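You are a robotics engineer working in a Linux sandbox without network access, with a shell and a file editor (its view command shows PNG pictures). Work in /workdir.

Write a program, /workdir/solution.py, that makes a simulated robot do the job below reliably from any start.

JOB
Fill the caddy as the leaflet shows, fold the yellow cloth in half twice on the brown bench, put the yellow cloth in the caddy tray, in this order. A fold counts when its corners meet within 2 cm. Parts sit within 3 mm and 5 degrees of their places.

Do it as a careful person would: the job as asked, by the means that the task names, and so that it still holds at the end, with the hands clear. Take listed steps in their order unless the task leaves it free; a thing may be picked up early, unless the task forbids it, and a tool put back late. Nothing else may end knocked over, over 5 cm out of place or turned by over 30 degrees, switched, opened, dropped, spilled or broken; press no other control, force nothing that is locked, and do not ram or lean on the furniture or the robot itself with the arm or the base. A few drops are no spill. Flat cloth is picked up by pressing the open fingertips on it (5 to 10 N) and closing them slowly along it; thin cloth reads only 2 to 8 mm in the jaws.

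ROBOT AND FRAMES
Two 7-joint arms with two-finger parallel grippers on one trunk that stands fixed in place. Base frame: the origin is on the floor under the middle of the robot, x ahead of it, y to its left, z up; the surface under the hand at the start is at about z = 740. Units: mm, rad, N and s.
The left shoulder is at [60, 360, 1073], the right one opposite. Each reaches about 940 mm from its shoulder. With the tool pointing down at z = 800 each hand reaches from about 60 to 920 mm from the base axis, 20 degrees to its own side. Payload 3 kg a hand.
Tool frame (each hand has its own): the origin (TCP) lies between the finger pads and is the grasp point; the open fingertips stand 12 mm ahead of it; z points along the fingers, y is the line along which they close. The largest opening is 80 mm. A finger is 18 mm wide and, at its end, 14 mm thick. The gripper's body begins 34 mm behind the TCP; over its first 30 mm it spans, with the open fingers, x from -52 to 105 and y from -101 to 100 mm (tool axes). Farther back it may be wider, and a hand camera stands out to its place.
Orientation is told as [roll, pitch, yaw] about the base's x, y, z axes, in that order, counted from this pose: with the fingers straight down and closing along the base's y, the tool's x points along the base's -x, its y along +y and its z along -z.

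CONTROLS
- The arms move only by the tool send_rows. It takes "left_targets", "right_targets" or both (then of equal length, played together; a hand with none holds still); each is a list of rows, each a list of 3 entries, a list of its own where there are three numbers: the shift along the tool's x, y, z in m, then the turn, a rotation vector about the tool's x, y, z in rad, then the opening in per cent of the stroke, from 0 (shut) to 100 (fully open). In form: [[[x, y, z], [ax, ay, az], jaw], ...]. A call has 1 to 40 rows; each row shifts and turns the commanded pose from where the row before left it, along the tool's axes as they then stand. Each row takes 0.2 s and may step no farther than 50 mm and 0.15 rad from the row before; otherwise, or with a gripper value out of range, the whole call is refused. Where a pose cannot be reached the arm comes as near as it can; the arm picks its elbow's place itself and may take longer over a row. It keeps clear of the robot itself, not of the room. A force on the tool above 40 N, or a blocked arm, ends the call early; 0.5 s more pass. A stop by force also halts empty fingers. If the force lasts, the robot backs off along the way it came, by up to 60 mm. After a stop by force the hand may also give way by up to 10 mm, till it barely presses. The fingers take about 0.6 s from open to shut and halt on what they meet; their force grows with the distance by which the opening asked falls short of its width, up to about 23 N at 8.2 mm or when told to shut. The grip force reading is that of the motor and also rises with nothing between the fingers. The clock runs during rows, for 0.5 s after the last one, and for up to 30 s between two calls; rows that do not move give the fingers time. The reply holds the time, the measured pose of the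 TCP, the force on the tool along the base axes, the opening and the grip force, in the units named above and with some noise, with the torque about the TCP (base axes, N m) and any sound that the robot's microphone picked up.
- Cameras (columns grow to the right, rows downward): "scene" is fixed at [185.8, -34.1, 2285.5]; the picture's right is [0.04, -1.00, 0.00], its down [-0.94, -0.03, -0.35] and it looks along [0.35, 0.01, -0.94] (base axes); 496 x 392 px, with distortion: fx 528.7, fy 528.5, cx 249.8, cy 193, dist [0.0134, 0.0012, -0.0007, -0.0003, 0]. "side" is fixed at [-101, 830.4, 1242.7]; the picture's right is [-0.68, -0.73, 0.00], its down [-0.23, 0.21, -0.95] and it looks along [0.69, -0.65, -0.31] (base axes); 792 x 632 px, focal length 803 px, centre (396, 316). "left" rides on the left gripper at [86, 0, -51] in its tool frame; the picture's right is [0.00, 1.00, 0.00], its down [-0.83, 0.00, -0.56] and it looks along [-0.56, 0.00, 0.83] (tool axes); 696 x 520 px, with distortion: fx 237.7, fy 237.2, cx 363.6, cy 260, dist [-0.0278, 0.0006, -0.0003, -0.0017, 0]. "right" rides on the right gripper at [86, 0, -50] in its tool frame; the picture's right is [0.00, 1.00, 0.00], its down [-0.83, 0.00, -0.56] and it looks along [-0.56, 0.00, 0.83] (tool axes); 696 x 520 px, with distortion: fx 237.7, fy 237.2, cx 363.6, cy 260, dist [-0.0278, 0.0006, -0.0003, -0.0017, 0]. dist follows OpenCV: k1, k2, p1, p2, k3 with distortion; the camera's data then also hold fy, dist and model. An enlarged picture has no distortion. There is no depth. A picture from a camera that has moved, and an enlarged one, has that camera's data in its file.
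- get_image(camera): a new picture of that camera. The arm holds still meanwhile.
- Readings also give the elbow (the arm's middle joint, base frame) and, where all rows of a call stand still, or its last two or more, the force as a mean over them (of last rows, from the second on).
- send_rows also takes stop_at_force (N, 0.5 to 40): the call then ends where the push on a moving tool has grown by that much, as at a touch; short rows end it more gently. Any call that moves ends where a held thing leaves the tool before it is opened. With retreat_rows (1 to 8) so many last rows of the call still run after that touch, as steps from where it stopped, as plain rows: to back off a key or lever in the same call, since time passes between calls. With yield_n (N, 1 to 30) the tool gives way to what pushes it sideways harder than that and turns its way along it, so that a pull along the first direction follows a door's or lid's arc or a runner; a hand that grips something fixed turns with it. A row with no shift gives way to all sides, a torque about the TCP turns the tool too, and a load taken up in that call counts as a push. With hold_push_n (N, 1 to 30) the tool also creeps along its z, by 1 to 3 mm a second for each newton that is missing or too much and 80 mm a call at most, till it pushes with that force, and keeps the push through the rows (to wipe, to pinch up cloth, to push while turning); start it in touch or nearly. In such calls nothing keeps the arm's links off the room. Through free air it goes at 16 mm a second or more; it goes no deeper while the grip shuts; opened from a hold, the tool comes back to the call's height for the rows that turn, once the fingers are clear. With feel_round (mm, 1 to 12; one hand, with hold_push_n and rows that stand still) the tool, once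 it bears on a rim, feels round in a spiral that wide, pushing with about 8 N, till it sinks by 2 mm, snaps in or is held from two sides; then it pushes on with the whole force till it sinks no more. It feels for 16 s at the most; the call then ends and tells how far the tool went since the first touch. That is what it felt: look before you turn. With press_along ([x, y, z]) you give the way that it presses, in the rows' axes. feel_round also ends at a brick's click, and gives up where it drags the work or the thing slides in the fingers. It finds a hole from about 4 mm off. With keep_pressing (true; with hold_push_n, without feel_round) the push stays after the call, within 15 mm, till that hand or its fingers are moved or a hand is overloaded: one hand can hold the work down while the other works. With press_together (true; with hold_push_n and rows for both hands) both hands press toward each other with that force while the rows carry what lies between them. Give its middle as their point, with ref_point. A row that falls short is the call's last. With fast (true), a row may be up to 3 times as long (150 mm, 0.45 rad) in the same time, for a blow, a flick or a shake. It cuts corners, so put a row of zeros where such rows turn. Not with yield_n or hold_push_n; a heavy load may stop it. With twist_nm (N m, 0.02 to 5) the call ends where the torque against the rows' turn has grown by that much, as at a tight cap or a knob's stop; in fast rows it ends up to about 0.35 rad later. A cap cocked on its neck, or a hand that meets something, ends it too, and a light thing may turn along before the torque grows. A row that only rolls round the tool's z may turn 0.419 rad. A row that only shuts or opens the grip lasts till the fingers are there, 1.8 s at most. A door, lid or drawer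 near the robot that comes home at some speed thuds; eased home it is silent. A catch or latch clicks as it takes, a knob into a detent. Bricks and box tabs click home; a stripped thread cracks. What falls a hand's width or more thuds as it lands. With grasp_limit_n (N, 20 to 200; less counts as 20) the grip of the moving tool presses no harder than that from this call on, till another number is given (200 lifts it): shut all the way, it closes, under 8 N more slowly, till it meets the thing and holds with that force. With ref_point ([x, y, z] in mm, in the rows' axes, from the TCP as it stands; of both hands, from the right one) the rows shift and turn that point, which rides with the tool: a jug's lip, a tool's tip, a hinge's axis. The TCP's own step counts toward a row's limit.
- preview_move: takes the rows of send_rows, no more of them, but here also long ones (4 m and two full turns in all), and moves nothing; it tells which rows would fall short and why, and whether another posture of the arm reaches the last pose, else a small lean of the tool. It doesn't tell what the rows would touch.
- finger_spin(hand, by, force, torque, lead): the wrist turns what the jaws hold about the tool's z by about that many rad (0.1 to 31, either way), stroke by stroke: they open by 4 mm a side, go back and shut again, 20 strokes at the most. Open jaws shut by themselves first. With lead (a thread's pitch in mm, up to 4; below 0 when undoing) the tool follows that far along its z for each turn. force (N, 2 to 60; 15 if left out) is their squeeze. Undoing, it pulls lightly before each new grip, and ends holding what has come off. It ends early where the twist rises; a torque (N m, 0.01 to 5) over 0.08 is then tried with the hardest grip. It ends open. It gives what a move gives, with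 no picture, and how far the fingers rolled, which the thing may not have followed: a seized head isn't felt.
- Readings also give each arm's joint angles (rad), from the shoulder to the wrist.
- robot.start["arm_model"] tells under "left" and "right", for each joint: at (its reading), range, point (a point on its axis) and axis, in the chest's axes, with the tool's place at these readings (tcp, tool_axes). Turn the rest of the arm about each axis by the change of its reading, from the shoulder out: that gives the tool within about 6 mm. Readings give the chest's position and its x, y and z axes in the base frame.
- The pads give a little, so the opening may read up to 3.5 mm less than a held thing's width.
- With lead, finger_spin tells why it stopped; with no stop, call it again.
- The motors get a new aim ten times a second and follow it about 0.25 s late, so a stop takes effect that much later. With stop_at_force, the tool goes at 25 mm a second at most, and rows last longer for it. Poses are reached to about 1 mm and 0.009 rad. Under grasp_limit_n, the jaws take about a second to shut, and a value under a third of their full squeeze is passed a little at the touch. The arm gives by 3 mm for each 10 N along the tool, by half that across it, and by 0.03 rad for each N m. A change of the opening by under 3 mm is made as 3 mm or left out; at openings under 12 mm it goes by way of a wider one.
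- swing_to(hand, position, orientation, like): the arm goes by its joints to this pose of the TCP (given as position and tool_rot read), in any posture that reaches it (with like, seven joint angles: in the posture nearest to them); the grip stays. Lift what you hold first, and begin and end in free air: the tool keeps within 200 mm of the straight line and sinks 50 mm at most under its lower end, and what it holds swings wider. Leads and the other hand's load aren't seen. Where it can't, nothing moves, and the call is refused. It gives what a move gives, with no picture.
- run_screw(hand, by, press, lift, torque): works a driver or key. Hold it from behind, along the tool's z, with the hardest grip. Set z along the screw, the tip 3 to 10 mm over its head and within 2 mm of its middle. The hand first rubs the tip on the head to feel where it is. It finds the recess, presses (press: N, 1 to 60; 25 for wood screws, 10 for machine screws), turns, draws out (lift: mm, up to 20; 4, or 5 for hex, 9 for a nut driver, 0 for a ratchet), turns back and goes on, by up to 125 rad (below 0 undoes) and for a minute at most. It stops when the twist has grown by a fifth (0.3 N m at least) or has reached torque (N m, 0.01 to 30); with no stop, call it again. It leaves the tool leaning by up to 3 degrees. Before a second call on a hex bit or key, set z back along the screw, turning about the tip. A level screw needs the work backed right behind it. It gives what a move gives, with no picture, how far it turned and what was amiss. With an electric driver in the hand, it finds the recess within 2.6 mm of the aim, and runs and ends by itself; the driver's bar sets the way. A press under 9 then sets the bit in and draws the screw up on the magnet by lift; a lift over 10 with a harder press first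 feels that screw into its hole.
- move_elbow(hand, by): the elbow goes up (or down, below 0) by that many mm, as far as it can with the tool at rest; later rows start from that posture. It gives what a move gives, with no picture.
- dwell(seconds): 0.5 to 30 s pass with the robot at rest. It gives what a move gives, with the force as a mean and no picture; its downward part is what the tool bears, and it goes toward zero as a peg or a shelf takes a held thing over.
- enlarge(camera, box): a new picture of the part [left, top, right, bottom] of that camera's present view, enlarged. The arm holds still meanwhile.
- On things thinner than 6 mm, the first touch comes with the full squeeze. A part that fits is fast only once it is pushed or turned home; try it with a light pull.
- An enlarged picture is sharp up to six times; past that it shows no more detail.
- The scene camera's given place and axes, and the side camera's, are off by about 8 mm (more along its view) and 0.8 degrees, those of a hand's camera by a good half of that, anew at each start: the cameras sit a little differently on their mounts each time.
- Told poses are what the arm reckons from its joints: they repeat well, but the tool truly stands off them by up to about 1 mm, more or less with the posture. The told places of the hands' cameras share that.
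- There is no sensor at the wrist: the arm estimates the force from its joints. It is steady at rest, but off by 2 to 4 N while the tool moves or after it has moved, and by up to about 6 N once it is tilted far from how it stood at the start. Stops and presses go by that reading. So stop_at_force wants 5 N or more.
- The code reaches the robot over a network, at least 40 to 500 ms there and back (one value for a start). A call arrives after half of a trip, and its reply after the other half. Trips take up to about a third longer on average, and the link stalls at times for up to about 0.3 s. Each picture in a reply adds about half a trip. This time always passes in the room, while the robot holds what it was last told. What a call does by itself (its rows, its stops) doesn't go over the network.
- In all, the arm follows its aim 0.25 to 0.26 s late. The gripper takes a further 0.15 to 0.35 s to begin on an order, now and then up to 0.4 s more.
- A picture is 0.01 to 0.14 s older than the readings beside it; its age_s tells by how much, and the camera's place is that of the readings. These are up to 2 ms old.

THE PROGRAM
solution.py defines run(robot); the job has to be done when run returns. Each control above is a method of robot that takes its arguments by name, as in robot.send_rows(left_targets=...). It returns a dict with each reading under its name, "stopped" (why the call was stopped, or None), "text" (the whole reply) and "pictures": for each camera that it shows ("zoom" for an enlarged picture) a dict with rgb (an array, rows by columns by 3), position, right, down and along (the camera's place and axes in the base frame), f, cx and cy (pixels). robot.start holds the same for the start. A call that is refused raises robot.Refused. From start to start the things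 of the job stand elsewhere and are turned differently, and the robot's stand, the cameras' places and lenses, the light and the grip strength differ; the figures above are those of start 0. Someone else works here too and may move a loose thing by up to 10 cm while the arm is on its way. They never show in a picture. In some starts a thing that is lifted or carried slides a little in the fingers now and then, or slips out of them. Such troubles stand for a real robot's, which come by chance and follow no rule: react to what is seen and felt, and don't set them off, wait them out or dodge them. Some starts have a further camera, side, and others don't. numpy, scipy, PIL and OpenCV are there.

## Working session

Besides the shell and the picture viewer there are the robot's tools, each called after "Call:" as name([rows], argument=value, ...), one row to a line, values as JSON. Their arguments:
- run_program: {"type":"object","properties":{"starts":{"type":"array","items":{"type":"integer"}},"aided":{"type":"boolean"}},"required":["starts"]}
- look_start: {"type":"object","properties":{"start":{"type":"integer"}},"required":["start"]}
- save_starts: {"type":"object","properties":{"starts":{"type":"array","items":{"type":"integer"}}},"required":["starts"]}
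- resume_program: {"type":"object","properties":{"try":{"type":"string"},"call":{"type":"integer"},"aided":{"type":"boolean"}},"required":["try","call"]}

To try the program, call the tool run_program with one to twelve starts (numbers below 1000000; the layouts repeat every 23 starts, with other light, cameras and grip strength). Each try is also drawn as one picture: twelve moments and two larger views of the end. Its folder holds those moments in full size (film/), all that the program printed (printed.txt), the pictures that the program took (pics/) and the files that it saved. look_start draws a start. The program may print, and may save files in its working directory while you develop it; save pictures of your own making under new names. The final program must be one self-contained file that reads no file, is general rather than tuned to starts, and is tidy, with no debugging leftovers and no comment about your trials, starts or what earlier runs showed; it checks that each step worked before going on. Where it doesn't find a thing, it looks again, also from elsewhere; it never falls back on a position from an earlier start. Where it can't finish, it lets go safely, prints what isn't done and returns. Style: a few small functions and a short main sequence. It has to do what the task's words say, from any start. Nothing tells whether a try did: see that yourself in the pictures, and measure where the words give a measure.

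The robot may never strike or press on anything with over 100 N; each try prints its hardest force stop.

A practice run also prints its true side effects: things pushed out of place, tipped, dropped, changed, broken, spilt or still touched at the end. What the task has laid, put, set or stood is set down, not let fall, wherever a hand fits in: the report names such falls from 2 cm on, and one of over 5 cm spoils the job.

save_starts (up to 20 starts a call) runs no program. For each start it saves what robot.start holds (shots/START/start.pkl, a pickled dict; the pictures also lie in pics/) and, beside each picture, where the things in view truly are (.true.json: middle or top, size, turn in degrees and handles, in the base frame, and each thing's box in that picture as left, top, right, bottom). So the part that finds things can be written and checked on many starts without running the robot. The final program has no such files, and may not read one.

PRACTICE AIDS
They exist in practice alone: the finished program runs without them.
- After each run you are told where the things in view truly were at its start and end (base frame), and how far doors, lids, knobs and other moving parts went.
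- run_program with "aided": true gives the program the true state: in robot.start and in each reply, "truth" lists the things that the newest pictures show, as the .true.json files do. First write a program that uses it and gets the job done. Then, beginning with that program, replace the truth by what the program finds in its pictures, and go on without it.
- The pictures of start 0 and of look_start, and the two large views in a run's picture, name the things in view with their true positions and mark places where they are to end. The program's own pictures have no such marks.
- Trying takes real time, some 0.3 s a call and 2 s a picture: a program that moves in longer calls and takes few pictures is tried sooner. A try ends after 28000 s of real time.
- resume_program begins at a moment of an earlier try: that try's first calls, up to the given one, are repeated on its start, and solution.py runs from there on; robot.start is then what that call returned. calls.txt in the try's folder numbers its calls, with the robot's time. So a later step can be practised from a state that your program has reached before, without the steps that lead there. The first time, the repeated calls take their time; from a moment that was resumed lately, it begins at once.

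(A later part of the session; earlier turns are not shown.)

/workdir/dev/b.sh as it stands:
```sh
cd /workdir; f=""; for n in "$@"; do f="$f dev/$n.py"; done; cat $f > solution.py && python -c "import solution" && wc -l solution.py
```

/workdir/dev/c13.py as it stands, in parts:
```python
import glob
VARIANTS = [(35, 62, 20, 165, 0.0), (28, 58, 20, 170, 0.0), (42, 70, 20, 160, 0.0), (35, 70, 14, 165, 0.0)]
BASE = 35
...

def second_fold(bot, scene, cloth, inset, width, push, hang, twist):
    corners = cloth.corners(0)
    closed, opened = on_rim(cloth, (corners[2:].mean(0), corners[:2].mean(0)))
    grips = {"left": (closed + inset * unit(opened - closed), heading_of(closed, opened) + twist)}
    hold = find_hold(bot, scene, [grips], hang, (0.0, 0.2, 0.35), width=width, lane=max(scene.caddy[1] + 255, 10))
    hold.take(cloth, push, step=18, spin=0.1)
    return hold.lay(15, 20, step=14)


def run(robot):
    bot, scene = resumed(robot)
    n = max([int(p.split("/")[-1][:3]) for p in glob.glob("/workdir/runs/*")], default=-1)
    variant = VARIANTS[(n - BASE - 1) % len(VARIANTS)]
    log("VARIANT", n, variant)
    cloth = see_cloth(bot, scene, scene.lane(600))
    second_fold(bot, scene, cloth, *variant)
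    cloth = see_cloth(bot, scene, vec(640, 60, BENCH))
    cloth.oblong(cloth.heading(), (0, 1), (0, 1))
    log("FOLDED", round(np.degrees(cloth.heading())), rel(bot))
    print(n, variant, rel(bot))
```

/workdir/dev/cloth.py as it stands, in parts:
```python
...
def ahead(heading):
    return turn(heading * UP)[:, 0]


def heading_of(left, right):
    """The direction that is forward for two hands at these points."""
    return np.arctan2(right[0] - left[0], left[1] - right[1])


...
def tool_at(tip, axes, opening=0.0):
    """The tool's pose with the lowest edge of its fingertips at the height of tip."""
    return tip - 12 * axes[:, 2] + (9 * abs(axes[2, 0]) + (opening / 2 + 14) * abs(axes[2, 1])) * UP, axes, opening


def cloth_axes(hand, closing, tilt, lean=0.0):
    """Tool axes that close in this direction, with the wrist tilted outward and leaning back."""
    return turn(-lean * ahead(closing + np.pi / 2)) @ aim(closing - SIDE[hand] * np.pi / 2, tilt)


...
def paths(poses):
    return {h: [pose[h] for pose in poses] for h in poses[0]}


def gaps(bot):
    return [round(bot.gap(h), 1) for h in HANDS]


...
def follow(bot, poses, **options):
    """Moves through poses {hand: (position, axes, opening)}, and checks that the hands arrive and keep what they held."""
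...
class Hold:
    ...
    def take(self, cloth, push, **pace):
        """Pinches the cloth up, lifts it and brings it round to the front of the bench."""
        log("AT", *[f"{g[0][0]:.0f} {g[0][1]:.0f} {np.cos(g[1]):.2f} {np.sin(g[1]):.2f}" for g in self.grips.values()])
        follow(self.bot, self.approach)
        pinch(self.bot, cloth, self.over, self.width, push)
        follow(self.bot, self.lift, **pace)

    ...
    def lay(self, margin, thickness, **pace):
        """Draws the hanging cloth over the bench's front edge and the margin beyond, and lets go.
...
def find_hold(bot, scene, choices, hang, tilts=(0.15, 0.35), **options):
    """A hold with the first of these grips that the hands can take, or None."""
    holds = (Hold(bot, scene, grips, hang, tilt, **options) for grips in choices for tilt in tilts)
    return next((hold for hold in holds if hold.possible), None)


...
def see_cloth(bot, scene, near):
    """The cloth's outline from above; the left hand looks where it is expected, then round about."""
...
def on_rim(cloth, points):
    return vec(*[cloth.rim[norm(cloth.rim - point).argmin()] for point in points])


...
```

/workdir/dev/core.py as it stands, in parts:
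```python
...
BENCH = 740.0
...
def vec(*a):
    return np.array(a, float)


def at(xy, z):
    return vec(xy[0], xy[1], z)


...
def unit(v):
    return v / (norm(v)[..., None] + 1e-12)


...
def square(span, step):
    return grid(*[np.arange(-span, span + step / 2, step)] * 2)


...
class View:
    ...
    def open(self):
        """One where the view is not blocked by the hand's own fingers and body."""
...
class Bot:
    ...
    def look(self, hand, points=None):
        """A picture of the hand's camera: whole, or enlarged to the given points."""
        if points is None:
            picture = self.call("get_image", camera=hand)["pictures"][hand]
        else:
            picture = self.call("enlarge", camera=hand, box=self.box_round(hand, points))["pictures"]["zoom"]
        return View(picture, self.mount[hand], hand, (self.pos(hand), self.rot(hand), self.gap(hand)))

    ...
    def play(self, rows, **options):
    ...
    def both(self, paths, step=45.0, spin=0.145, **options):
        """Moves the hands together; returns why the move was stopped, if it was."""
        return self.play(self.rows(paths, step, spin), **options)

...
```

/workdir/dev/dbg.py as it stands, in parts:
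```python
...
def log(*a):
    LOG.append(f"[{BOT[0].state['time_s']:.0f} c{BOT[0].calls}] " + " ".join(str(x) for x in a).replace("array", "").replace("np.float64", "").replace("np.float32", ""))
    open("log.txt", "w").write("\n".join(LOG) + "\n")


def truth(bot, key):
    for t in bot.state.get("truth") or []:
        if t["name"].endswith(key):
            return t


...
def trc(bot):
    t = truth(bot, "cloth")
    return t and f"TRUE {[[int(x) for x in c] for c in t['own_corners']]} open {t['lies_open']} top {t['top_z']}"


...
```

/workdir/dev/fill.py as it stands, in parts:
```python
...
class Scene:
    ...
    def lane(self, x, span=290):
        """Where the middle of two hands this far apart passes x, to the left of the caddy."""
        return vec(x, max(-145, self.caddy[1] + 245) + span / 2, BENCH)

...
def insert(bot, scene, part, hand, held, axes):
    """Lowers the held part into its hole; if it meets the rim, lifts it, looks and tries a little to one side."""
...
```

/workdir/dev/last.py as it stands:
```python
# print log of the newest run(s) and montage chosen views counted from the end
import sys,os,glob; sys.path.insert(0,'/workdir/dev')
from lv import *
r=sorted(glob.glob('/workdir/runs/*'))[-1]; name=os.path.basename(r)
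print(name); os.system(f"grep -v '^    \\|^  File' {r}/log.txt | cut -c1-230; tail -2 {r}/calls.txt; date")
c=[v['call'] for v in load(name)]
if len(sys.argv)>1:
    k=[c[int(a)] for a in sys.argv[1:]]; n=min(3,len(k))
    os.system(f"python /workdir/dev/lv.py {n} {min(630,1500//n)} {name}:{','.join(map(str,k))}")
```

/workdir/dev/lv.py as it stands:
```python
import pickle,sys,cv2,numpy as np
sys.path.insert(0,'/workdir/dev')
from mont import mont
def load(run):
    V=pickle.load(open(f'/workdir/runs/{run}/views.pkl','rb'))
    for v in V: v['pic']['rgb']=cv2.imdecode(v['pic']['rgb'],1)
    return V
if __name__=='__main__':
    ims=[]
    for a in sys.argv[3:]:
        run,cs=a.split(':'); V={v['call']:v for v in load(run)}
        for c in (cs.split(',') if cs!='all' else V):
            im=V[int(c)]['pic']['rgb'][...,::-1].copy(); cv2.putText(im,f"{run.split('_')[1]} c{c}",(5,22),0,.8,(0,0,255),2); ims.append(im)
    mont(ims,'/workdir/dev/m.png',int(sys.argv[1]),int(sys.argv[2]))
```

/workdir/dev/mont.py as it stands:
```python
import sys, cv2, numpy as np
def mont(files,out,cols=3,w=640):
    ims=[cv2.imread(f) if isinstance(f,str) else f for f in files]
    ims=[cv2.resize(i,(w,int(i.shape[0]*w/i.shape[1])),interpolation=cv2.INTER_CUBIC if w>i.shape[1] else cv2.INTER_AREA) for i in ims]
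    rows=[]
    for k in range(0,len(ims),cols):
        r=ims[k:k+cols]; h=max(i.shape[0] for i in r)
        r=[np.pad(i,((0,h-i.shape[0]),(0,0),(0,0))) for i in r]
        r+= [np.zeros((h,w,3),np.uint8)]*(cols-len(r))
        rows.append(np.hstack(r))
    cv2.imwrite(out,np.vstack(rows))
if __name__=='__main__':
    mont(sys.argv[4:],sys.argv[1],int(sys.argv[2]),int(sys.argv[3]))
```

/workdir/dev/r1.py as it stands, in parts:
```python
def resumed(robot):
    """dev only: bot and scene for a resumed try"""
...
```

Call:
resume_program(try="runs/017_start1", call=92, aided=true)

```text
start 1: the program ran to its end; ended at 221 s after 19 calls; force stops 0; side effects: ck oil on the floor; ck brush on the floor; ck pen on the floor; ck filler on the floor; ck graphite on the floor; picture: runs/037_start1/film.png
truly, at the start (base frame, mm): door oil bottle middle [587.0, 335.0, 790.0], turned 36.0 degrees; round wax brush middle [849.0, 415.0, 800.0], turned -83.0 degrees; touch-up pen middle [739.0, 313.0, 796.0], turned -101.0 degrees; small wax tin middle [785.0, 642.0, 761.0], turned 128.0 degrees; filler stick middle [945.0, 463.0, 779.0], turned -108.0 degrees; lock graphite puffer middle [665.0, 331.0, 788.0], turned -121.0 degrees; yellow cloth middle [746.0, 227.0, 760.0], its own corners [[691.0, 232.0, 741.0], [744.0, 120.0, 741.0], [753.0, 212.0, 796.0], [802.0, 356.0, 741.0]], 25% lying open; brown bench top [871.0, 150.0, 740.0], turned -90.0 degrees; caddy tray top [790.0, -170.0, 748.0], turned -90.0 degrees; plywood caddy middle [730.0, -170.0, 762.0], turned -90.0 degrees
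truly, at the end (base frame, mm): door oil bottle middle [292.0, 572.0, 20.0], turned 84.0 degrees; round wax brush middle [481.0, 565.0, 11.0], turned -88.0 degrees; small wax tin middle [785.0, 642.0, 761.0], turned 128.0 degrees; lock graphite puffer middle [-143.0, 1057.0, 12.0], turned -58.0 degrees; yellow cloth middle [641.0, 58.0, 746.0], its own corners [[542.0, 43.0, 741.0], [555.0, 3.0, 741.0], [545.0, 11.0, 741.0], [537.0, 39.0, 742.0]], 27% lying open; brown bench top [871.0, 150.0, 740.0], turned -90.0 degrees; caddy tray top [790.0, -170.0, 748.0], turned -90.0 degrees; plywood caddy middle [730.0, -170.0, 762.0], turned -90.0 degrees
37 (28, 58, 20, 170, 0.0) MISS 42 rel [[-3, 19], [10, -21], [0, -13], [-8, 15]] z [741, 741, 741, 742]
```

Call:
resume_program(try="runs/017_start1", call=92, aided=true)

```text
start 1: the program ran to its end; ended at 233 s after 20 calls; force stops 0; side effects: ck oil on the floor; ck brush on the floor; ck pen on the floor; ck filler on the floor; ck graphite on the floor; picture: runs/038_start1/film.png
truly, at the start (base frame, mm): door oil bottle middle [587.0, 335.0, 790.0], turned 36.0 degrees; round wax brush middle [849.0, 415.0, 800.0], turned -83.0 degrees; touch-up pen middle [739.0, 313.0, 796.0], turned -101.0 degrees; small wax tin middle [785.0, 642.0, 761.0], turned 128.0 degrees; filler stick middle [945.0, 463.0, 779.0], turned -108.0 degrees; lock graphite puffer middle [665.0, 331.0, 788.0], turned -121.0 degrees; yellow cloth middle [746.0, 227.0, 760.0], its own corners [[691.0, 232.0, 741.0], [744.0, 120.0, 741.0], [753.0, 212.0, 796.0], [802.0, 356.0, 741.0]], 25% lying open; brown bench top [871.0, 150.0, 740.0], turned -90.0 degrees; caddy tray top [790.0, -170.0, 748.0],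 turned -90.0 degrees; plywood caddy middle [730.0, -170.0, 762.0], turned -90.0 degrees
truly, at the end (base frame, mm): door oil bottle middle [292.0, 572.0, 20.0], turned 84.0 degrees; round wax brush middle [481.0, 565.0, 11.0], turned -88.0 degrees; small wax tin middle [785.0, 642.0, 761.0], turned 128.0 degrees; lock graphite puffer middle [-143.0, 1057.0, 12.0], turned -58.0 degrees; yellow cloth middle [630.0, 81.0, 748.0], its own corners [[537.0, 68.0, 741.0], [541.0, 55.0, 741.0], [536.0, 26.0, 741.0], [517.0, 75.0, 741.0]], 31% lying open; brown bench top [871.0, 150.0, 740.0], turned -90.0 degrees; caddy tray top [790.0, -170.0, 748.0], turned -90.0 degrees; plywood caddy middle [730.0, -170.0, 762.0], turned -90.0 degrees
38 (42, 70, 20, 160, 0.0) MISS 53 rel [[4, 12], [8, -1], [3, -30], [-16, 19]] z [741, 741, 741, 741]
```

Call:
resume_program(try="runs/017_start1", call=92, aided=true)

```text
start 1: the program ran to its end; ended at 230 s after 19 calls; force stops 0; side effects: ck oil on the floor; ck brush on the floor; ck pen on the floor; ck filler on the floor; ck graphite on the floor; picture: runs/039_start1/film.png
truly, at the start (base frame, mm): door oil bottle middle [587.0, 335.0, 790.0], turned 36.0 degrees; round wax brush middle [849.0, 415.0, 800.0], turned -83.0 degrees; touch-up pen middle [739.0, 313.0, 796.0], turned -101.0 degrees; small wax tin middle [785.0, 642.0, 761.0], turned 128.0 degrees; filler stick middle [945.0, 463.0, 779.0], turned -108.0 degrees; lock graphite puffer middle [665.0, 331.0, 788.0], turned -121.0 degrees; yellow cloth middle [746.0, 227.0, 760.0], its own corners [[691.0, 232.0, 741.0], [744.0, 120.0, 741.0], [753.0, 212.0, 796.0], [802.0, 356.0, 741.0]], 25% lying open; brown bench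 top [871.0, 150.0, 740.0], turned -90.0 degrees; caddy tray top [790.0, -170.0, 748.0], turned -90.0 degrees; plywood caddy middle [730.0, -170.0, 762.0], turned -90.0 degrees
truly, at the end (base frame, mm): door oil bottle middle [292.0, 572.0, 20.0], turned 84.0 degrees; round wax brush middle [481.0, 565.0, 11.0], turned -88.0 degrees; small wax tin middle [785.0, 642.0, 761.0], turned 128.0 degrees; lock graphite puffer middle [-143.0, 1057.0, 12.0], turned -58.0 degrees; yellow cloth middle [630.0, 87.0, 747.0], its own corners [[533.0, 96.0, 741.0], [537.0, 80.0, 741.0], [526.0, 55.0, 741.0], [516.0, 84.0, 740.0]], 30% lying open; brown bench top [871.0, 150.0, 740.0], turned -90.0 degrees; caddy tray top [790.0, -170.0, 748.0], turned -90.0 degrees; plywood caddy middle [730.0, -170.0, 762.0], turned -90.0 degrees
39 (35, 70, 14, 165, 0.0) MISS 42 rel [[5, 17], [9, 1], [-2, -24], [-12, 5]] z [741, 741, 741, 740]
```

```bash
cd /workdir; for n in 036 037 038 039; do echo $n; grep -h "shut\|pinched\|hang\|laid\|oblong\|FOLDED" runs/${n}*/log.txt | cut -c1-150; done; python - <<'E'
import sys,os; sys.path.insert(0,'/workdir/dev')
from lv import *
a=' '.join(f"{n}_start1:{load(n+'_start1')[-1]['call']}" for n in ('036','037','038','039'))
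os.system(f"python dev/lv.py 4 400 {a}")
E
```

```text
036
[200 c8] shut [8.4, 79.8] [(1.9)]
[202 c9] pinched [4.8, 79.8] TRUE [[564, 75, 741], [562, 78, 754], [562, 375, 742], [564, 374, 741]] open 0.46 top 768.0
[212 c11] hang [4.5, 79.8] [0.] TRUE [[468, 26, 780], [489, 5, 796], [448, 11, 788], [450, 23, 777]] open 0.1 top 964.0
[219 c12] laid [4.8, 79.8] TRUE [[546, 15, 742], [555, -2, 741], [546, -4, 741], [539, 17, 744]] open 0.25 top 777.0
[226 c18] oblong [160.86 166.69 161.03 154.89] 1.054
[226 c18] FOLDED -14 MISS 24 rel [[-1, 8], [8, -9], [-1, -10], [-7, 10]] z [742, 741, 741, 744]
037
[196 c8] shut [4.8, 79.8] [(2.0)]
[197 c9] pinched [4.5, 79.8] TRUE [[567, 73, 741], [565, 76, 754], [565, 377, 742], [568, 376, 741]] open 0.47 top 767.0
[207 c11] hang [4.5, 79.8] [0.] TRUE [[437, 39, 775], [487, 26, 788], [425, 27, 783], [420, 47, 773]] open 0.11 top 969.0
[214 c12] laid [4.5, 79.8] TRUE [[541, 43, 741], [554, 3, 741], [544, 11, 741], [536, 39, 742]] open 0.25 top 777.0
[221 c18] oblong [157.01 167.74 159.3  158.24] 1.064
[221 c18] FOLDED -19 MISS 42 rel [[-3, 19], [10, -21], [0, -13], [-8, 15]] z [741, 741, 741, 742]
038
[203 c9] shut [8.7, 79.8] [(2.3)]
[205 c10] pinched [3.1, 79.8] TRUE [[591, 72, 741], [589, 77, 754], [565, 374, 742], [568, 374, 741]] open 0.44 top 767.0
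[215 c12] hang [3.1, 79.8] [0.] TRUE [[423, 70, 758], [472, 67, 775], [414, 39, 766], [412, 79, 746]] open 0.13 top 957.0
[221 c13] laid [3.1, 79.8] TRUE [[537, 67, 741], [541, 55, 741], [536, 27, 741], [518, 74, 741]] open 0.28 top 773.0
[233 c19] oblong [137.23 184.3  155.01 158.28] 1.206
[233 c19] FOLDED -34 MISS 53 rel [[4, 12], [8, -1], [3, -30], [-16, 19]] z [741, 741, 741, 741]
039
[200 c8] shut [8.1, 79.8] [(2.0)]
[202 c9] pinched [3.4, 79.8] TRUE [[601, 67, 741], [599, 72, 754], [565, 375, 742], [567, 376, 741]] open 0.45 top 769.0
[212 c11] hang [3.1, 79.8] [0.] TRUE [[442, 78, 760], [471, 81, 771], [417, 45, 766], [425, 72, 749]] open 0.14 top 960.0
[218 c12] laid [3.4, 79.8] TRUE [[533, 97, 741], [537, 80, 741], [526, 56, 741], [516, 84, 740]] open 0.28 top 780.0
[230 c18] oblong [170.88 174.88 143.36 139.63] 1.186
[230 c18] FOLDED -41 MISS 42 rel [[5, 17], [9, 1], [-2, -24], [-12, 5]] z [741, 741, 741, 740]
```

View /workdir/dev/m.png

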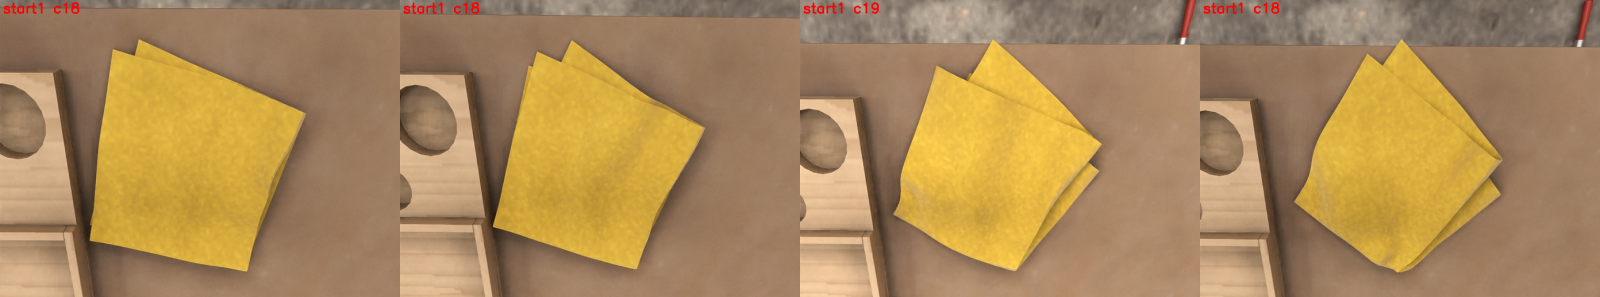

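```bash
cd /workdir
cat > dev/c12.py <<'E'


def run(robot):
    bot, scene = resumed(robot)
    own = lambda: vec(*truth(bot, "cloth")["own_corners"])
    cloth = see_cloth(bot, scene, scene.lane(640))
    for k, (w, inset, force, tilt) in enumerate([(56, 22, 30, 0), (56, 22, 20, 0), (68, 22, 30, 0), (44, 22, 30, 0), (56, 22, 30, 0.3), (56, 8, 30, 0), (78, 22, 30, 0)]):
        c = own()
        heading = heading_of((c[2] + c[3]) / 2, (c[0] + c[1]) / 2)
        place = c.mean(0) + inset * ahead(heading)
        over = lambda z, o=w: {"left": tool_at(at(place, BENCH + z), cloth_axes("left", heading - np.pi / 2, tilt), o)}
        follow(bot, [over(130 if k == 0 else 30)] * 2, step=50, spin=0.15)
        follow(bot, [over(14)] * 2, step=30)
        rows = lambda os: {"left": [[[0, 0, 0], [0, 0, 0], o / 0.8] for o in os]}
        bot.play(rows([w] * 5 + list(np.linspace(w, 0, int(w / 6.5)))), hold_push_n=force)
        shut = gaps(bot)
        bot.both(paths([over(z, 0) for z in (4, 8, 8, 8)]))
        d = own() - c
        log("TRIAL", w, inset, force, tilt, shut[0], gaps(bot)[0], d[:, 1], d[:, 0])
        bot.look("left", place + square(70, 70))
        bot.play(rows([0] * 3 + list(np.linspace(6, min(80, w + 2), int(w / 8))) + [min(80, w + 2)] * 2), hold_push_n=force)
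        bot.both(paths([over(30)]))
        log("      undone", (own() - c)[:, 1], trc(bot))
    cloth = see_cloth(bot, scene, scene.lane(640))
E
sh dev/b.sh core items fill cloth r1 m0 c12 dbg
```

```text
1510 solution.py
```

Call:
resume_program(try="runs/017_start1", call=92, aided=true)

```text
start 1: the program ran to its end; ended at 303 s after 56 calls; force stops 0; side effects: ck oil on the floor; ck brush on the floor; ck pen on the floor; ck filler on the floor; ck graphite on the floor; picture: runs/040_start1/film.png
truly, at the start (base frame, mm): door oil bottle middle [587.0, 335.0, 790.0], turned 36.0 degrees; round wax brush middle [849.0, 415.0, 800.0], turned -83.0 degrees; touch-up pen middle [739.0, 313.0, 796.0], turned -101.0 degrees; small wax tin middle [785.0, 642.0, 761.0], turned 128.0 degrees; filler stick middle [945.0, 463.0, 779.0], turned -108.0 degrees; lock graphite puffer middle [665.0, 331.0, 788.0], turned -121.0 degrees; yellow cloth middle [746.0, 227.0, 760.0], its own corners [[691.0, 232.0, 741.0], [744.0, 120.0, 741.0], [753.0, 212.0, 796.0], [802.0, 356.0, 741.0]], 25% lying open; brown bench top [871.0, 150.0, 740.0], turned -90.0 degrees; caddy tray top [790.0, -170.0, 748.0], turned -90.0 degrees; plywood caddy middle [730.0, -170.0, 762.0], turned -90.0 degrees
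truly, at the end (base frame, mm): door oil bottle middle [292.0, 572.0, 20.0], turned 84.0 degrees; round wax brush middle [481.0, 565.0, 11.0], turned -88.0 degrees; small wax tin middle [785.0, 642.0, 761.0], turned 128.0 degrees; lock graphite puffer middle [-143.0, 1057.0, 12.0], turned -58.0 degrees; yellow cloth middle [612.0, 209.0, 744.0], its own corners [[548.0, 51.0, 741.0], [549.0, 57.0, 754.0], [539.0, 359.0, 741.0], [553.0, 366.0, 741.0]], 48% lying open; brown bench top [871.0, 150.0, 740.0], turned -90.0 degrees; caddy tray top [790.0, -170.0, 748.0], turned -90.0 degrees
```

```bash
cd /workdir; ls runs | tail -3; python dev/last.py 2 3 4 5 6 8 | cut -c1-170
```

```text
038_start1
039_start1
040_start1
[183 c4] SEEN 0.52 True TRUE [[552, 66, 741], [550, 69, 754], [553, 384, 742], [556, 383, 741]] open 0.51 top 754.0
[201 c8] TRIAL 56 22 30 0 3.4 2.8 [ 23.  27. -28. -26.] [-13. -13. -16. -15.]
[206 c11]       undone [-1.  2. -5. -5.] TRUE [[552, 65, 741], [549, 71, 755], [550, 379, 742], [553, 378, 741]] open 0.5 top 758.0
[218 c15] TRIAL 56 22 20 0 8.4 2.5 [ 20.  22. -25. -26.] [-11. -11. -13. -14.]
[223 c18]       undone [-2. -2. -2. -3.] TRUE [[552, 63, 741], [549, 69, 755], [549, 377, 743], [551, 375, 741]] open 0.5 top 758.0
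[231 c22] TRIAL 68 22 30 0 6.2 3.1 [ 25.  27. -23. -24.] [-10.  -7.  -9.  -9.]
[237 c25]       undone [-3. -4.  1. -1.] TRUE [[556, 60, 741], [555, 65, 755], [553, 378, 743], [554, 374, 741]] open 0.48 top 771.0
[250 c29] TRIAL 44 22 30 0 2.8 2.8 [ 19.  21. -20. -21.] [-13. -14.  -7.  -6.]
[254 c32]       undone [-2. -2. -3. -5.] TRUE [[549, 58, 741], [549, 63, 755], [556, 375, 743], [557, 369, 741]] open 0.48 top 768.0
[263 c36] TRIAL 56 22 30 0.3 2.8 2.5 [ 17.  20. -24. -22.] [ -7.  -8. -13. -13.]
[268 c39]       undone [-7. -4. -3. -2.] TRUE [[544, 51, 741], [544, 59, 753], [558, 372, 743], [558, 367, 741]] open 0.49 top 768.0
[276 c43] TRIAL 56 8 30 0 7.0 5.9 [ 24.  26. -22. -25.] [ -8.  -8. -16. -15.]
[282 c46]       undone [-1. -2. -2. -5.] TRUE [[548, 50, 741], [548, 57, 754], [554, 370, 743], [553, 362, 741]] open 0.49 top 768.0
[290 c50] TRIAL 78 22 30 0 14.3 5.3 [ 28.  40. -47. -30.] [-16. -19. -26. -12.]
[297 c53]       undone [  1.   0. -11.   4.] TRUE [[548, 51, 741], [549, 57, 754], [539, 359, 741], [553, 366, 741]] open 0.48 top 768.0
[303 c56] SEEN 0.49 True TRUE [[548, 51, 741], [549, 57, 754], [539, 359, 741], [553, 366, 741]] open 0.48 top 768.0
[303 c56] real 449
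147 302.7 s get_image
148 302.9 s enlarge
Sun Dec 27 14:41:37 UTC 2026
040_start1
```

View /workdir/dev/m.png

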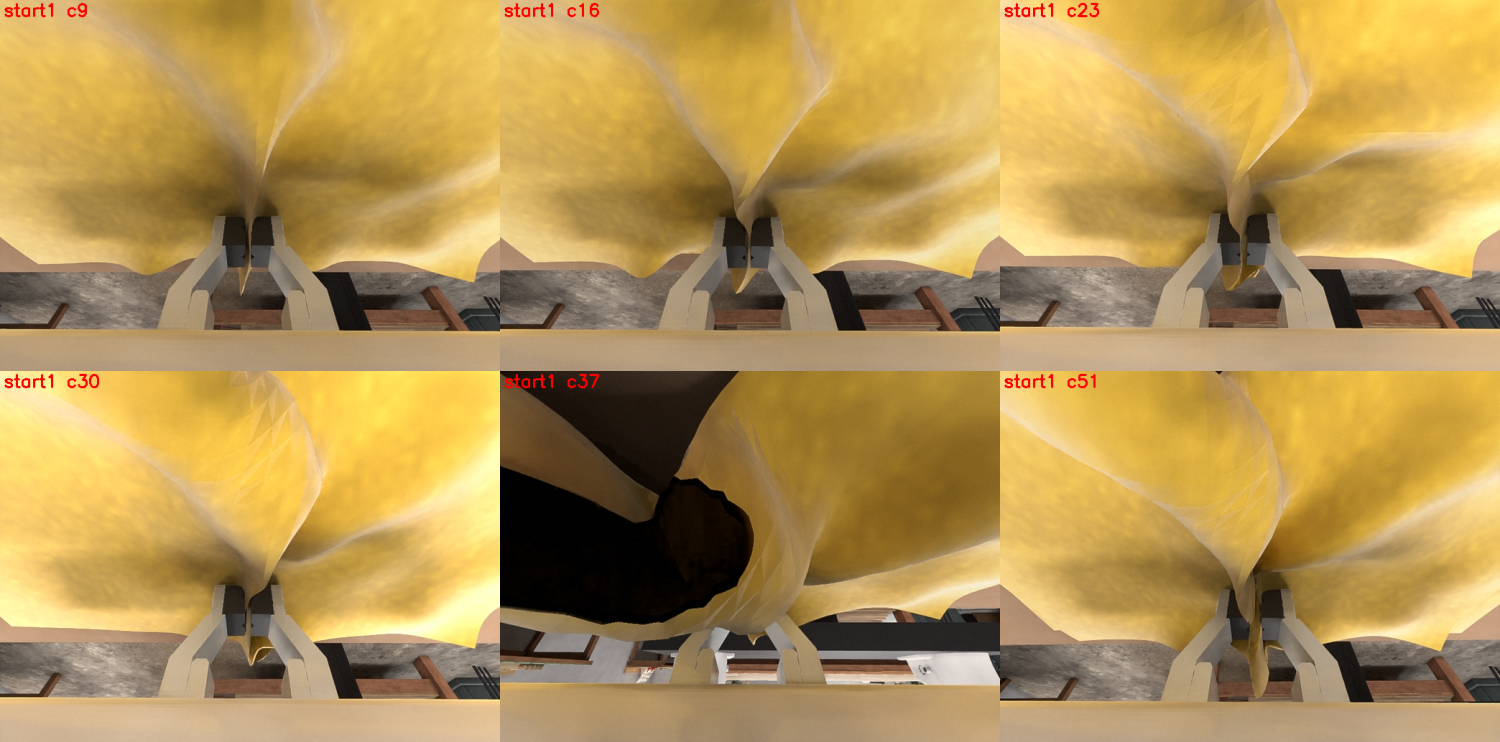

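```bash
cd /workdir
python - <<'E'
s=open('/workdir/dev/c13.py').read()
a=s.index('VARIANTS'); b=s.index('def rel')
s=s[:a]+'VARIANTS = [(9, 20, 56, 28), (20, 20, 56, 28), (12, None, 56, 28)]\nBASE = 40\n\n\n'+s[b:]
a=s.index('def second_fold'); b=s.index('def run')
s=s[:a]+'''def second_fold(bot, scene, cloth, near, far, width, push):
    corners = cloth.corners(0)
    closed, opened = on_rim(cloth, (corners[2:].mean(0), corners[:2].mean(0)))
    way, heading = unit(opened - closed), heading_of(closed, opened)
    grips = {"left": (closed + far * way, heading), "right": (opened - near * way, heading)} if far else {"left": (opened - near * way, heading + np.pi)}
    hold = find_hold(bot, scene, [grips], 130 if far else 170, (0.05, 0.2, 0.35), width=width, lane=max(scene.caddy[1] + 320, 10))
    hold.take(cloth, push, step=18, spin=0.1)
    return hold.lay(25, 20, step=14)


'''+s[b:]
s=s.replace("vec(640, 60, BENCH)","vec(640, 140, BENCH)")
open('/workdir/dev/c13.py','w').write(s)
E
sh dev/b.sh core items fill cloth r1 m0 c13 dbg
```

```text
1519 solution.py
```

Call:
resume_program(try="runs/017_start1", call=92, aided=true)

```text
start 1: the program ran to its end; ended at 233 s after 22 calls; force stops 0; side effects: ck oil on the floor; ck brush on the floor; ck pen on the floor; ck filler on the floor; ck graphite on the floor; picture: runs/041_start1/film.png
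truly, at the start (base frame, mm): door oil bottle middle [587.0, 335.0, 790.0], turned 36.0 degrees; round wax brush middle [849.0, 415.0, 800.0], turned -83.0 degrees; touch-up pen middle [739.0, 313.0, 796.0], turned -101.0 degrees; small wax tin middle [785.0, 642.0, 761.0], turned 128.0 degrees; filler stick middle [945.0, 463.0, 779.0], turned -108.0 degrees; lock graphite puffer middle [665.0, 331.0, 788.0], turned -121.0 degrees; yellow cloth middle [746.0, 227.0, 760.0], its own corners [[691.0, 232.0, 741.0], [744.0, 120.0, 741.0], [753.0, 212.0, 796.0], [802.0, 356.0, 741.0]], 25% lying open; brown bench top [871.0, 150.0, 740.0], turned -90.0 degrees; caddy tray top [790.0, -170.0, 748.0], turned -90.0 degrees; plywood caddy middle [730.0, -170.0, 762.0], turned -90.0 degrees
truly, at the end (base frame, mm): door oil bottle middle [292.0, 572.0, 20.0], turned 84.0 degrees; round wax brush middle [481.0, 565.0, 11.0], turned -88.0 degrees; small wax tin middle [785.0, 642.0, 761.0], turned 128.0 degrees; lock graphite puffer middle [-143.0, 1057.0, 12.0], turned -58.0 degrees; yellow cloth middle [624.0, 153.0, 744.0], its own corners [[551.0, 89.0, 742.0], [555.0, 84.0, 741.0], [541.0, 81.0, 743.0], [540.0, 83.0, 742.0]], 27% lying open; brown bench top [871.0, 150.0, 740.0], turned -90.0 degrees; caddy tray top [790.0, -170.0, 748.0], turned -90.0 degrees
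41 (9, 20, 56, 28) MISS 15 rel [[4, 5], [8, 0], [-6, -3], [-7, -1]] z [742, 741, 743, 742]
```

Call:
resume_program(try="runs/017_start1", call=92, aided=true)

```text
start 1: the program ran to its end; ended at 234 s after 22 calls; force stops 0; side effects: ck oil on the floor; ck brush on the floor; ck pen on the floor; ck filler on the floor; ck graphite on the floor; picture: runs/042_start1/film.png
truly, at the start (base frame, mm): door oil bottle middle [587.0, 335.0, 790.0], turned 36.0 degrees; round wax brush middle [849.0, 415.0, 800.0], turned -83.0 degrees; touch-up pen middle [739.0, 313.0, 796.0], turned -101.0 degrees; small wax tin middle [785.0, 642.0, 761.0], turned 128.0 degrees; filler stick middle [945.0, 463.0, 779.0], turned -108.0 degrees; lock graphite puffer middle [665.0, 331.0, 788.0], turned -121.0 degrees; yellow cloth middle [746.0, 227.0, 760.0], its own corners [[691.0, 232.0, 741.0], [744.0, 120.0, 741.0], [753.0, 212.0, 796.0], [802.0, 356.0, 741.0]], 25% lying open; brown bench top [871.0, 150.0, 740.0], turned -90.0 degrees; caddy tray top [790.0, -170.0, 748.0], turned -90.0 degrees; plywood caddy middle [730.0, -170.0, 762.0], turned -90.0 degrees
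truly, at the end (base frame, mm): door oil bottle middle [292.0, 572.0, 20.0], turned 84.0 degrees; round wax brush middle [481.0, 565.0, 11.0], turned -88.0 degrees; small wax tin middle [785.0, 642.0, 761.0], turned 128.0 degrees; lock graphite puffer middle [-143.0, 1057.0, 12.0], turned -58.0 degrees; yellow cloth middle [622.0, 142.0, 746.0], its own corners [[543.0, 80.0, 741.0], [568.0, 64.0, 741.0], [545.0, 64.0, 741.0], [567.0, 142.0, 746.0]], 27% lying open; brown bench top [871.0, 150.0, 740.0], turned -90.0 degrees; caddy tray top [790.0, -170.0, 748.0], turned -90.0 degrees
42 (20, 20, 56, 28) MISS 81 rel [[-13, -8], [12, -24], [-11, -24], [11, 54]] z [741, 741, 741, 746]
```

Call:
resume_program(try="runs/017_start1", call=92, aided=true)

```text
start 1: the program ran to its end; ended at 221 s after 20 calls; force stops 1, the hardest at 40 N; side effects: ck oil on the floor; ck brush on the floor; ck pen on the floor; ck filler on the floor; ck graphite on the floor; picture: runs/043_start1/film.png
truly, at the start (base frame, mm): door oil bottle middle [587.0, 335.0, 790.0], turned 36.0 degrees; round wax brush middle [849.0, 415.0, 800.0], turned -83.0 degrees; touch-up pen middle [739.0, 313.0, 796.0], turned -101.0 degrees; small wax tin middle [785.0, 642.0, 761.0], turned 128.0 degrees; filler stick middle [945.0, 463.0, 779.0], turned -108.0 degrees; lock graphite puffer middle [665.0, 331.0, 788.0], turned -121.0 degrees; yellow cloth middle [746.0, 227.0, 760.0], its own corners [[691.0, 232.0, 741.0], [744.0, 120.0, 741.0], [753.0, 212.0, 796.0], [802.0, 356.0, 741.0]], 25% lying open; brown bench top [871.0, 150.0, 740.0], turned -90.0 degrees; caddy tray top [790.0, -170.0, 748.0], turned -90.0 degrees; plywood caddy middle [730.0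, -170.0, 762.0], turned -90.0 degrees
truly, at the end (base frame, mm): door oil bottle middle [292.0, 572.0, 20.0], turned 84.0 degrees; round wax brush middle [481.0, 565.0, 11.0], turned -88.0 degrees; small wax tin middle [785.0, 642.0, 761.0], turned 128.0 degrees; lock graphite puffer middle [-143.0, 1057.0, 12.0], turned -58.0 degrees; yellow cloth middle [659.0, 120.0, 754.0], its own corners [[588.0, 174.0, 743.0], [594.0, 177.0, 746.0], [607.0, 189.0, 741.0], [597.0, 187.0, 741.0]], 21% lying open; brown bench top [871.0, 150.0, 740.0], turned -90.0 degrees; caddy tray top [790.0, -170.0, 748.0], turned -90.0 degrees
43 (12, None, 56, 28) MISS 24 rel [[-8, -8], [-2, -5], [10, 7], [0, 5]] z [743, 746, 741, 741]
```

```bash
cd /workdir; for n in 041 042 043; do echo $n; grep -h "STOP\|hold\|shut\|pinched\|hang\|laid\|oblong\|FOLDED" runs/${n}*/log.txt | cut -c1-170; done; python - <<'E'
import sys,os; sys.path.insert(0,'/workdir/dev')
from lv import *
a=' '.join(f"{n}_start1:{load(n+'_start1')[-1]['call']}" for n in ('041','042','043'))
os.system(f"python dev/lv.py 3 450 {a}")
E
```

```text
041
[184 c4] hold {'left': (([684., 222.]), -92), 'right': (([554., 226.]), -92)} [0.05 0.3 ] [18 18] False
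[184 c4] hold {'left': (([684., 222.]), -92), 'right': (([554., 226.]), -92)} [0.2  0.35] [18 18] True
[196 c8] STOPPED stopped in row 9 (left hand): the held thing left the tool; the commanded pose is now the measured one
[203 c9] shut [8.7, 8.7] [(1.4), (2.2)]
[205 c10] pinched [4.2, 7.0] TRUE [[548, 89, 741], [548, 91, 754], [545, 361, 743], [547, 360, 741]] open 0.46 top 765.0
[215 c12] hang [4.2, 6.7] [0.2 0.1] TRUE [[439, 89, 768], [453, 88, 773], [434, 84, 770], [436, 85, 763]] open 0.06 top 931.0
[221 c13] laid [4.2, 7.0] TRUE [[551, 88, 742], [555, 83, 741], [540, 80, 743], [540, 82, 742]] open 0.24 top 778.0
[233 c20] oblong [158.79 164.73 160.98 161.  ] 1.031
[233 c20] FOLDED -3 MISS 15 rel [[4, 5], [8, 0], [-6, -3], [-7, -1]] z [742, 741, 743, 742]
042
[184 c4] hold {'left': (([685., 224.]), -91), 'right': (([565., 226.]), -91)} [0.05 0.3 ] [18 18] False
[184 c4] hold {'left': (([685., 224.]), -91), 'right': (([565., 226.]), -91)} [0.2  0.35] [18 18] True
[196 c8] STOPPED stopped in row 9 (right hand): the held thing left the tool; the commanded pose is now the measured one
[203 c9] shut [7.6, 7.0] [(1.5), (2.4)]
[205 c10] pinched [6.2, 3.1] TRUE [[548, 88, 741], [547, 92, 754], [548, 360, 742], [551, 361, 741]] open 0.46 top 767.0
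[215 c12] hang [3.1, 3.1] [0.2 0.1] TRUE [[458, 84, 755], [466, 70, 777], [429, 64, 777], [455, 95, 775]] open 0.1 top 930.0
[221 c13] laid [3.9, 3.1] TRUE [[542, 80, 741], [568, 64, 741], [545, 63, 741], [567, 142, 746]] open 0.25 top 777.0
[234 c20] oblong [153.89 163.31 156.38 161.95] 1.051
[234 c20] FOLDED 1 MISS 81 rel [[-13, -8], [12, -24], [-11, -24], [11, 54]] z [741, 741, 741, 746]
043
[184 c4] hold {'left': (([557., 226.]), 89)} [0.3] [18] True
[193 c8] STOPPED stopped in row 12 (left hand): the force on the tool passed its limit at 40 N (the readings are from after the stop); the commanded pose is now the measu
[194 c9] shut [4.2, 79.8] [(2.4)]
[195 c10] pinched [4.2, 79.8] TRUE [[546, 90, 741], [544, 94, 753], [541, 364, 743], [543, 362, 741]] open 0.43 top 787.0
[205 c12] hang [4.2, 79.8] [0.3] TRUE [[418, 147, 813], [403, 147, 826], [451, 165, 816], [436, 160, 811]] open 0.09 top 974.0
[212 c13] laid [4.2, 79.8] TRUE [[591, 171, 743], [592, 172, 751], [608, 187, 741], [599, 185, 741]] open 0.2 top 784.0
[220 c19] oblong [144.15 140.21 110.2  162.94] 1.131
[220 c19] FOLDED 5 MISS 24 rel [[-8, -8], [-2, -5], [10, 7], [0, 5]] z [743, 746, 741, 741]
```

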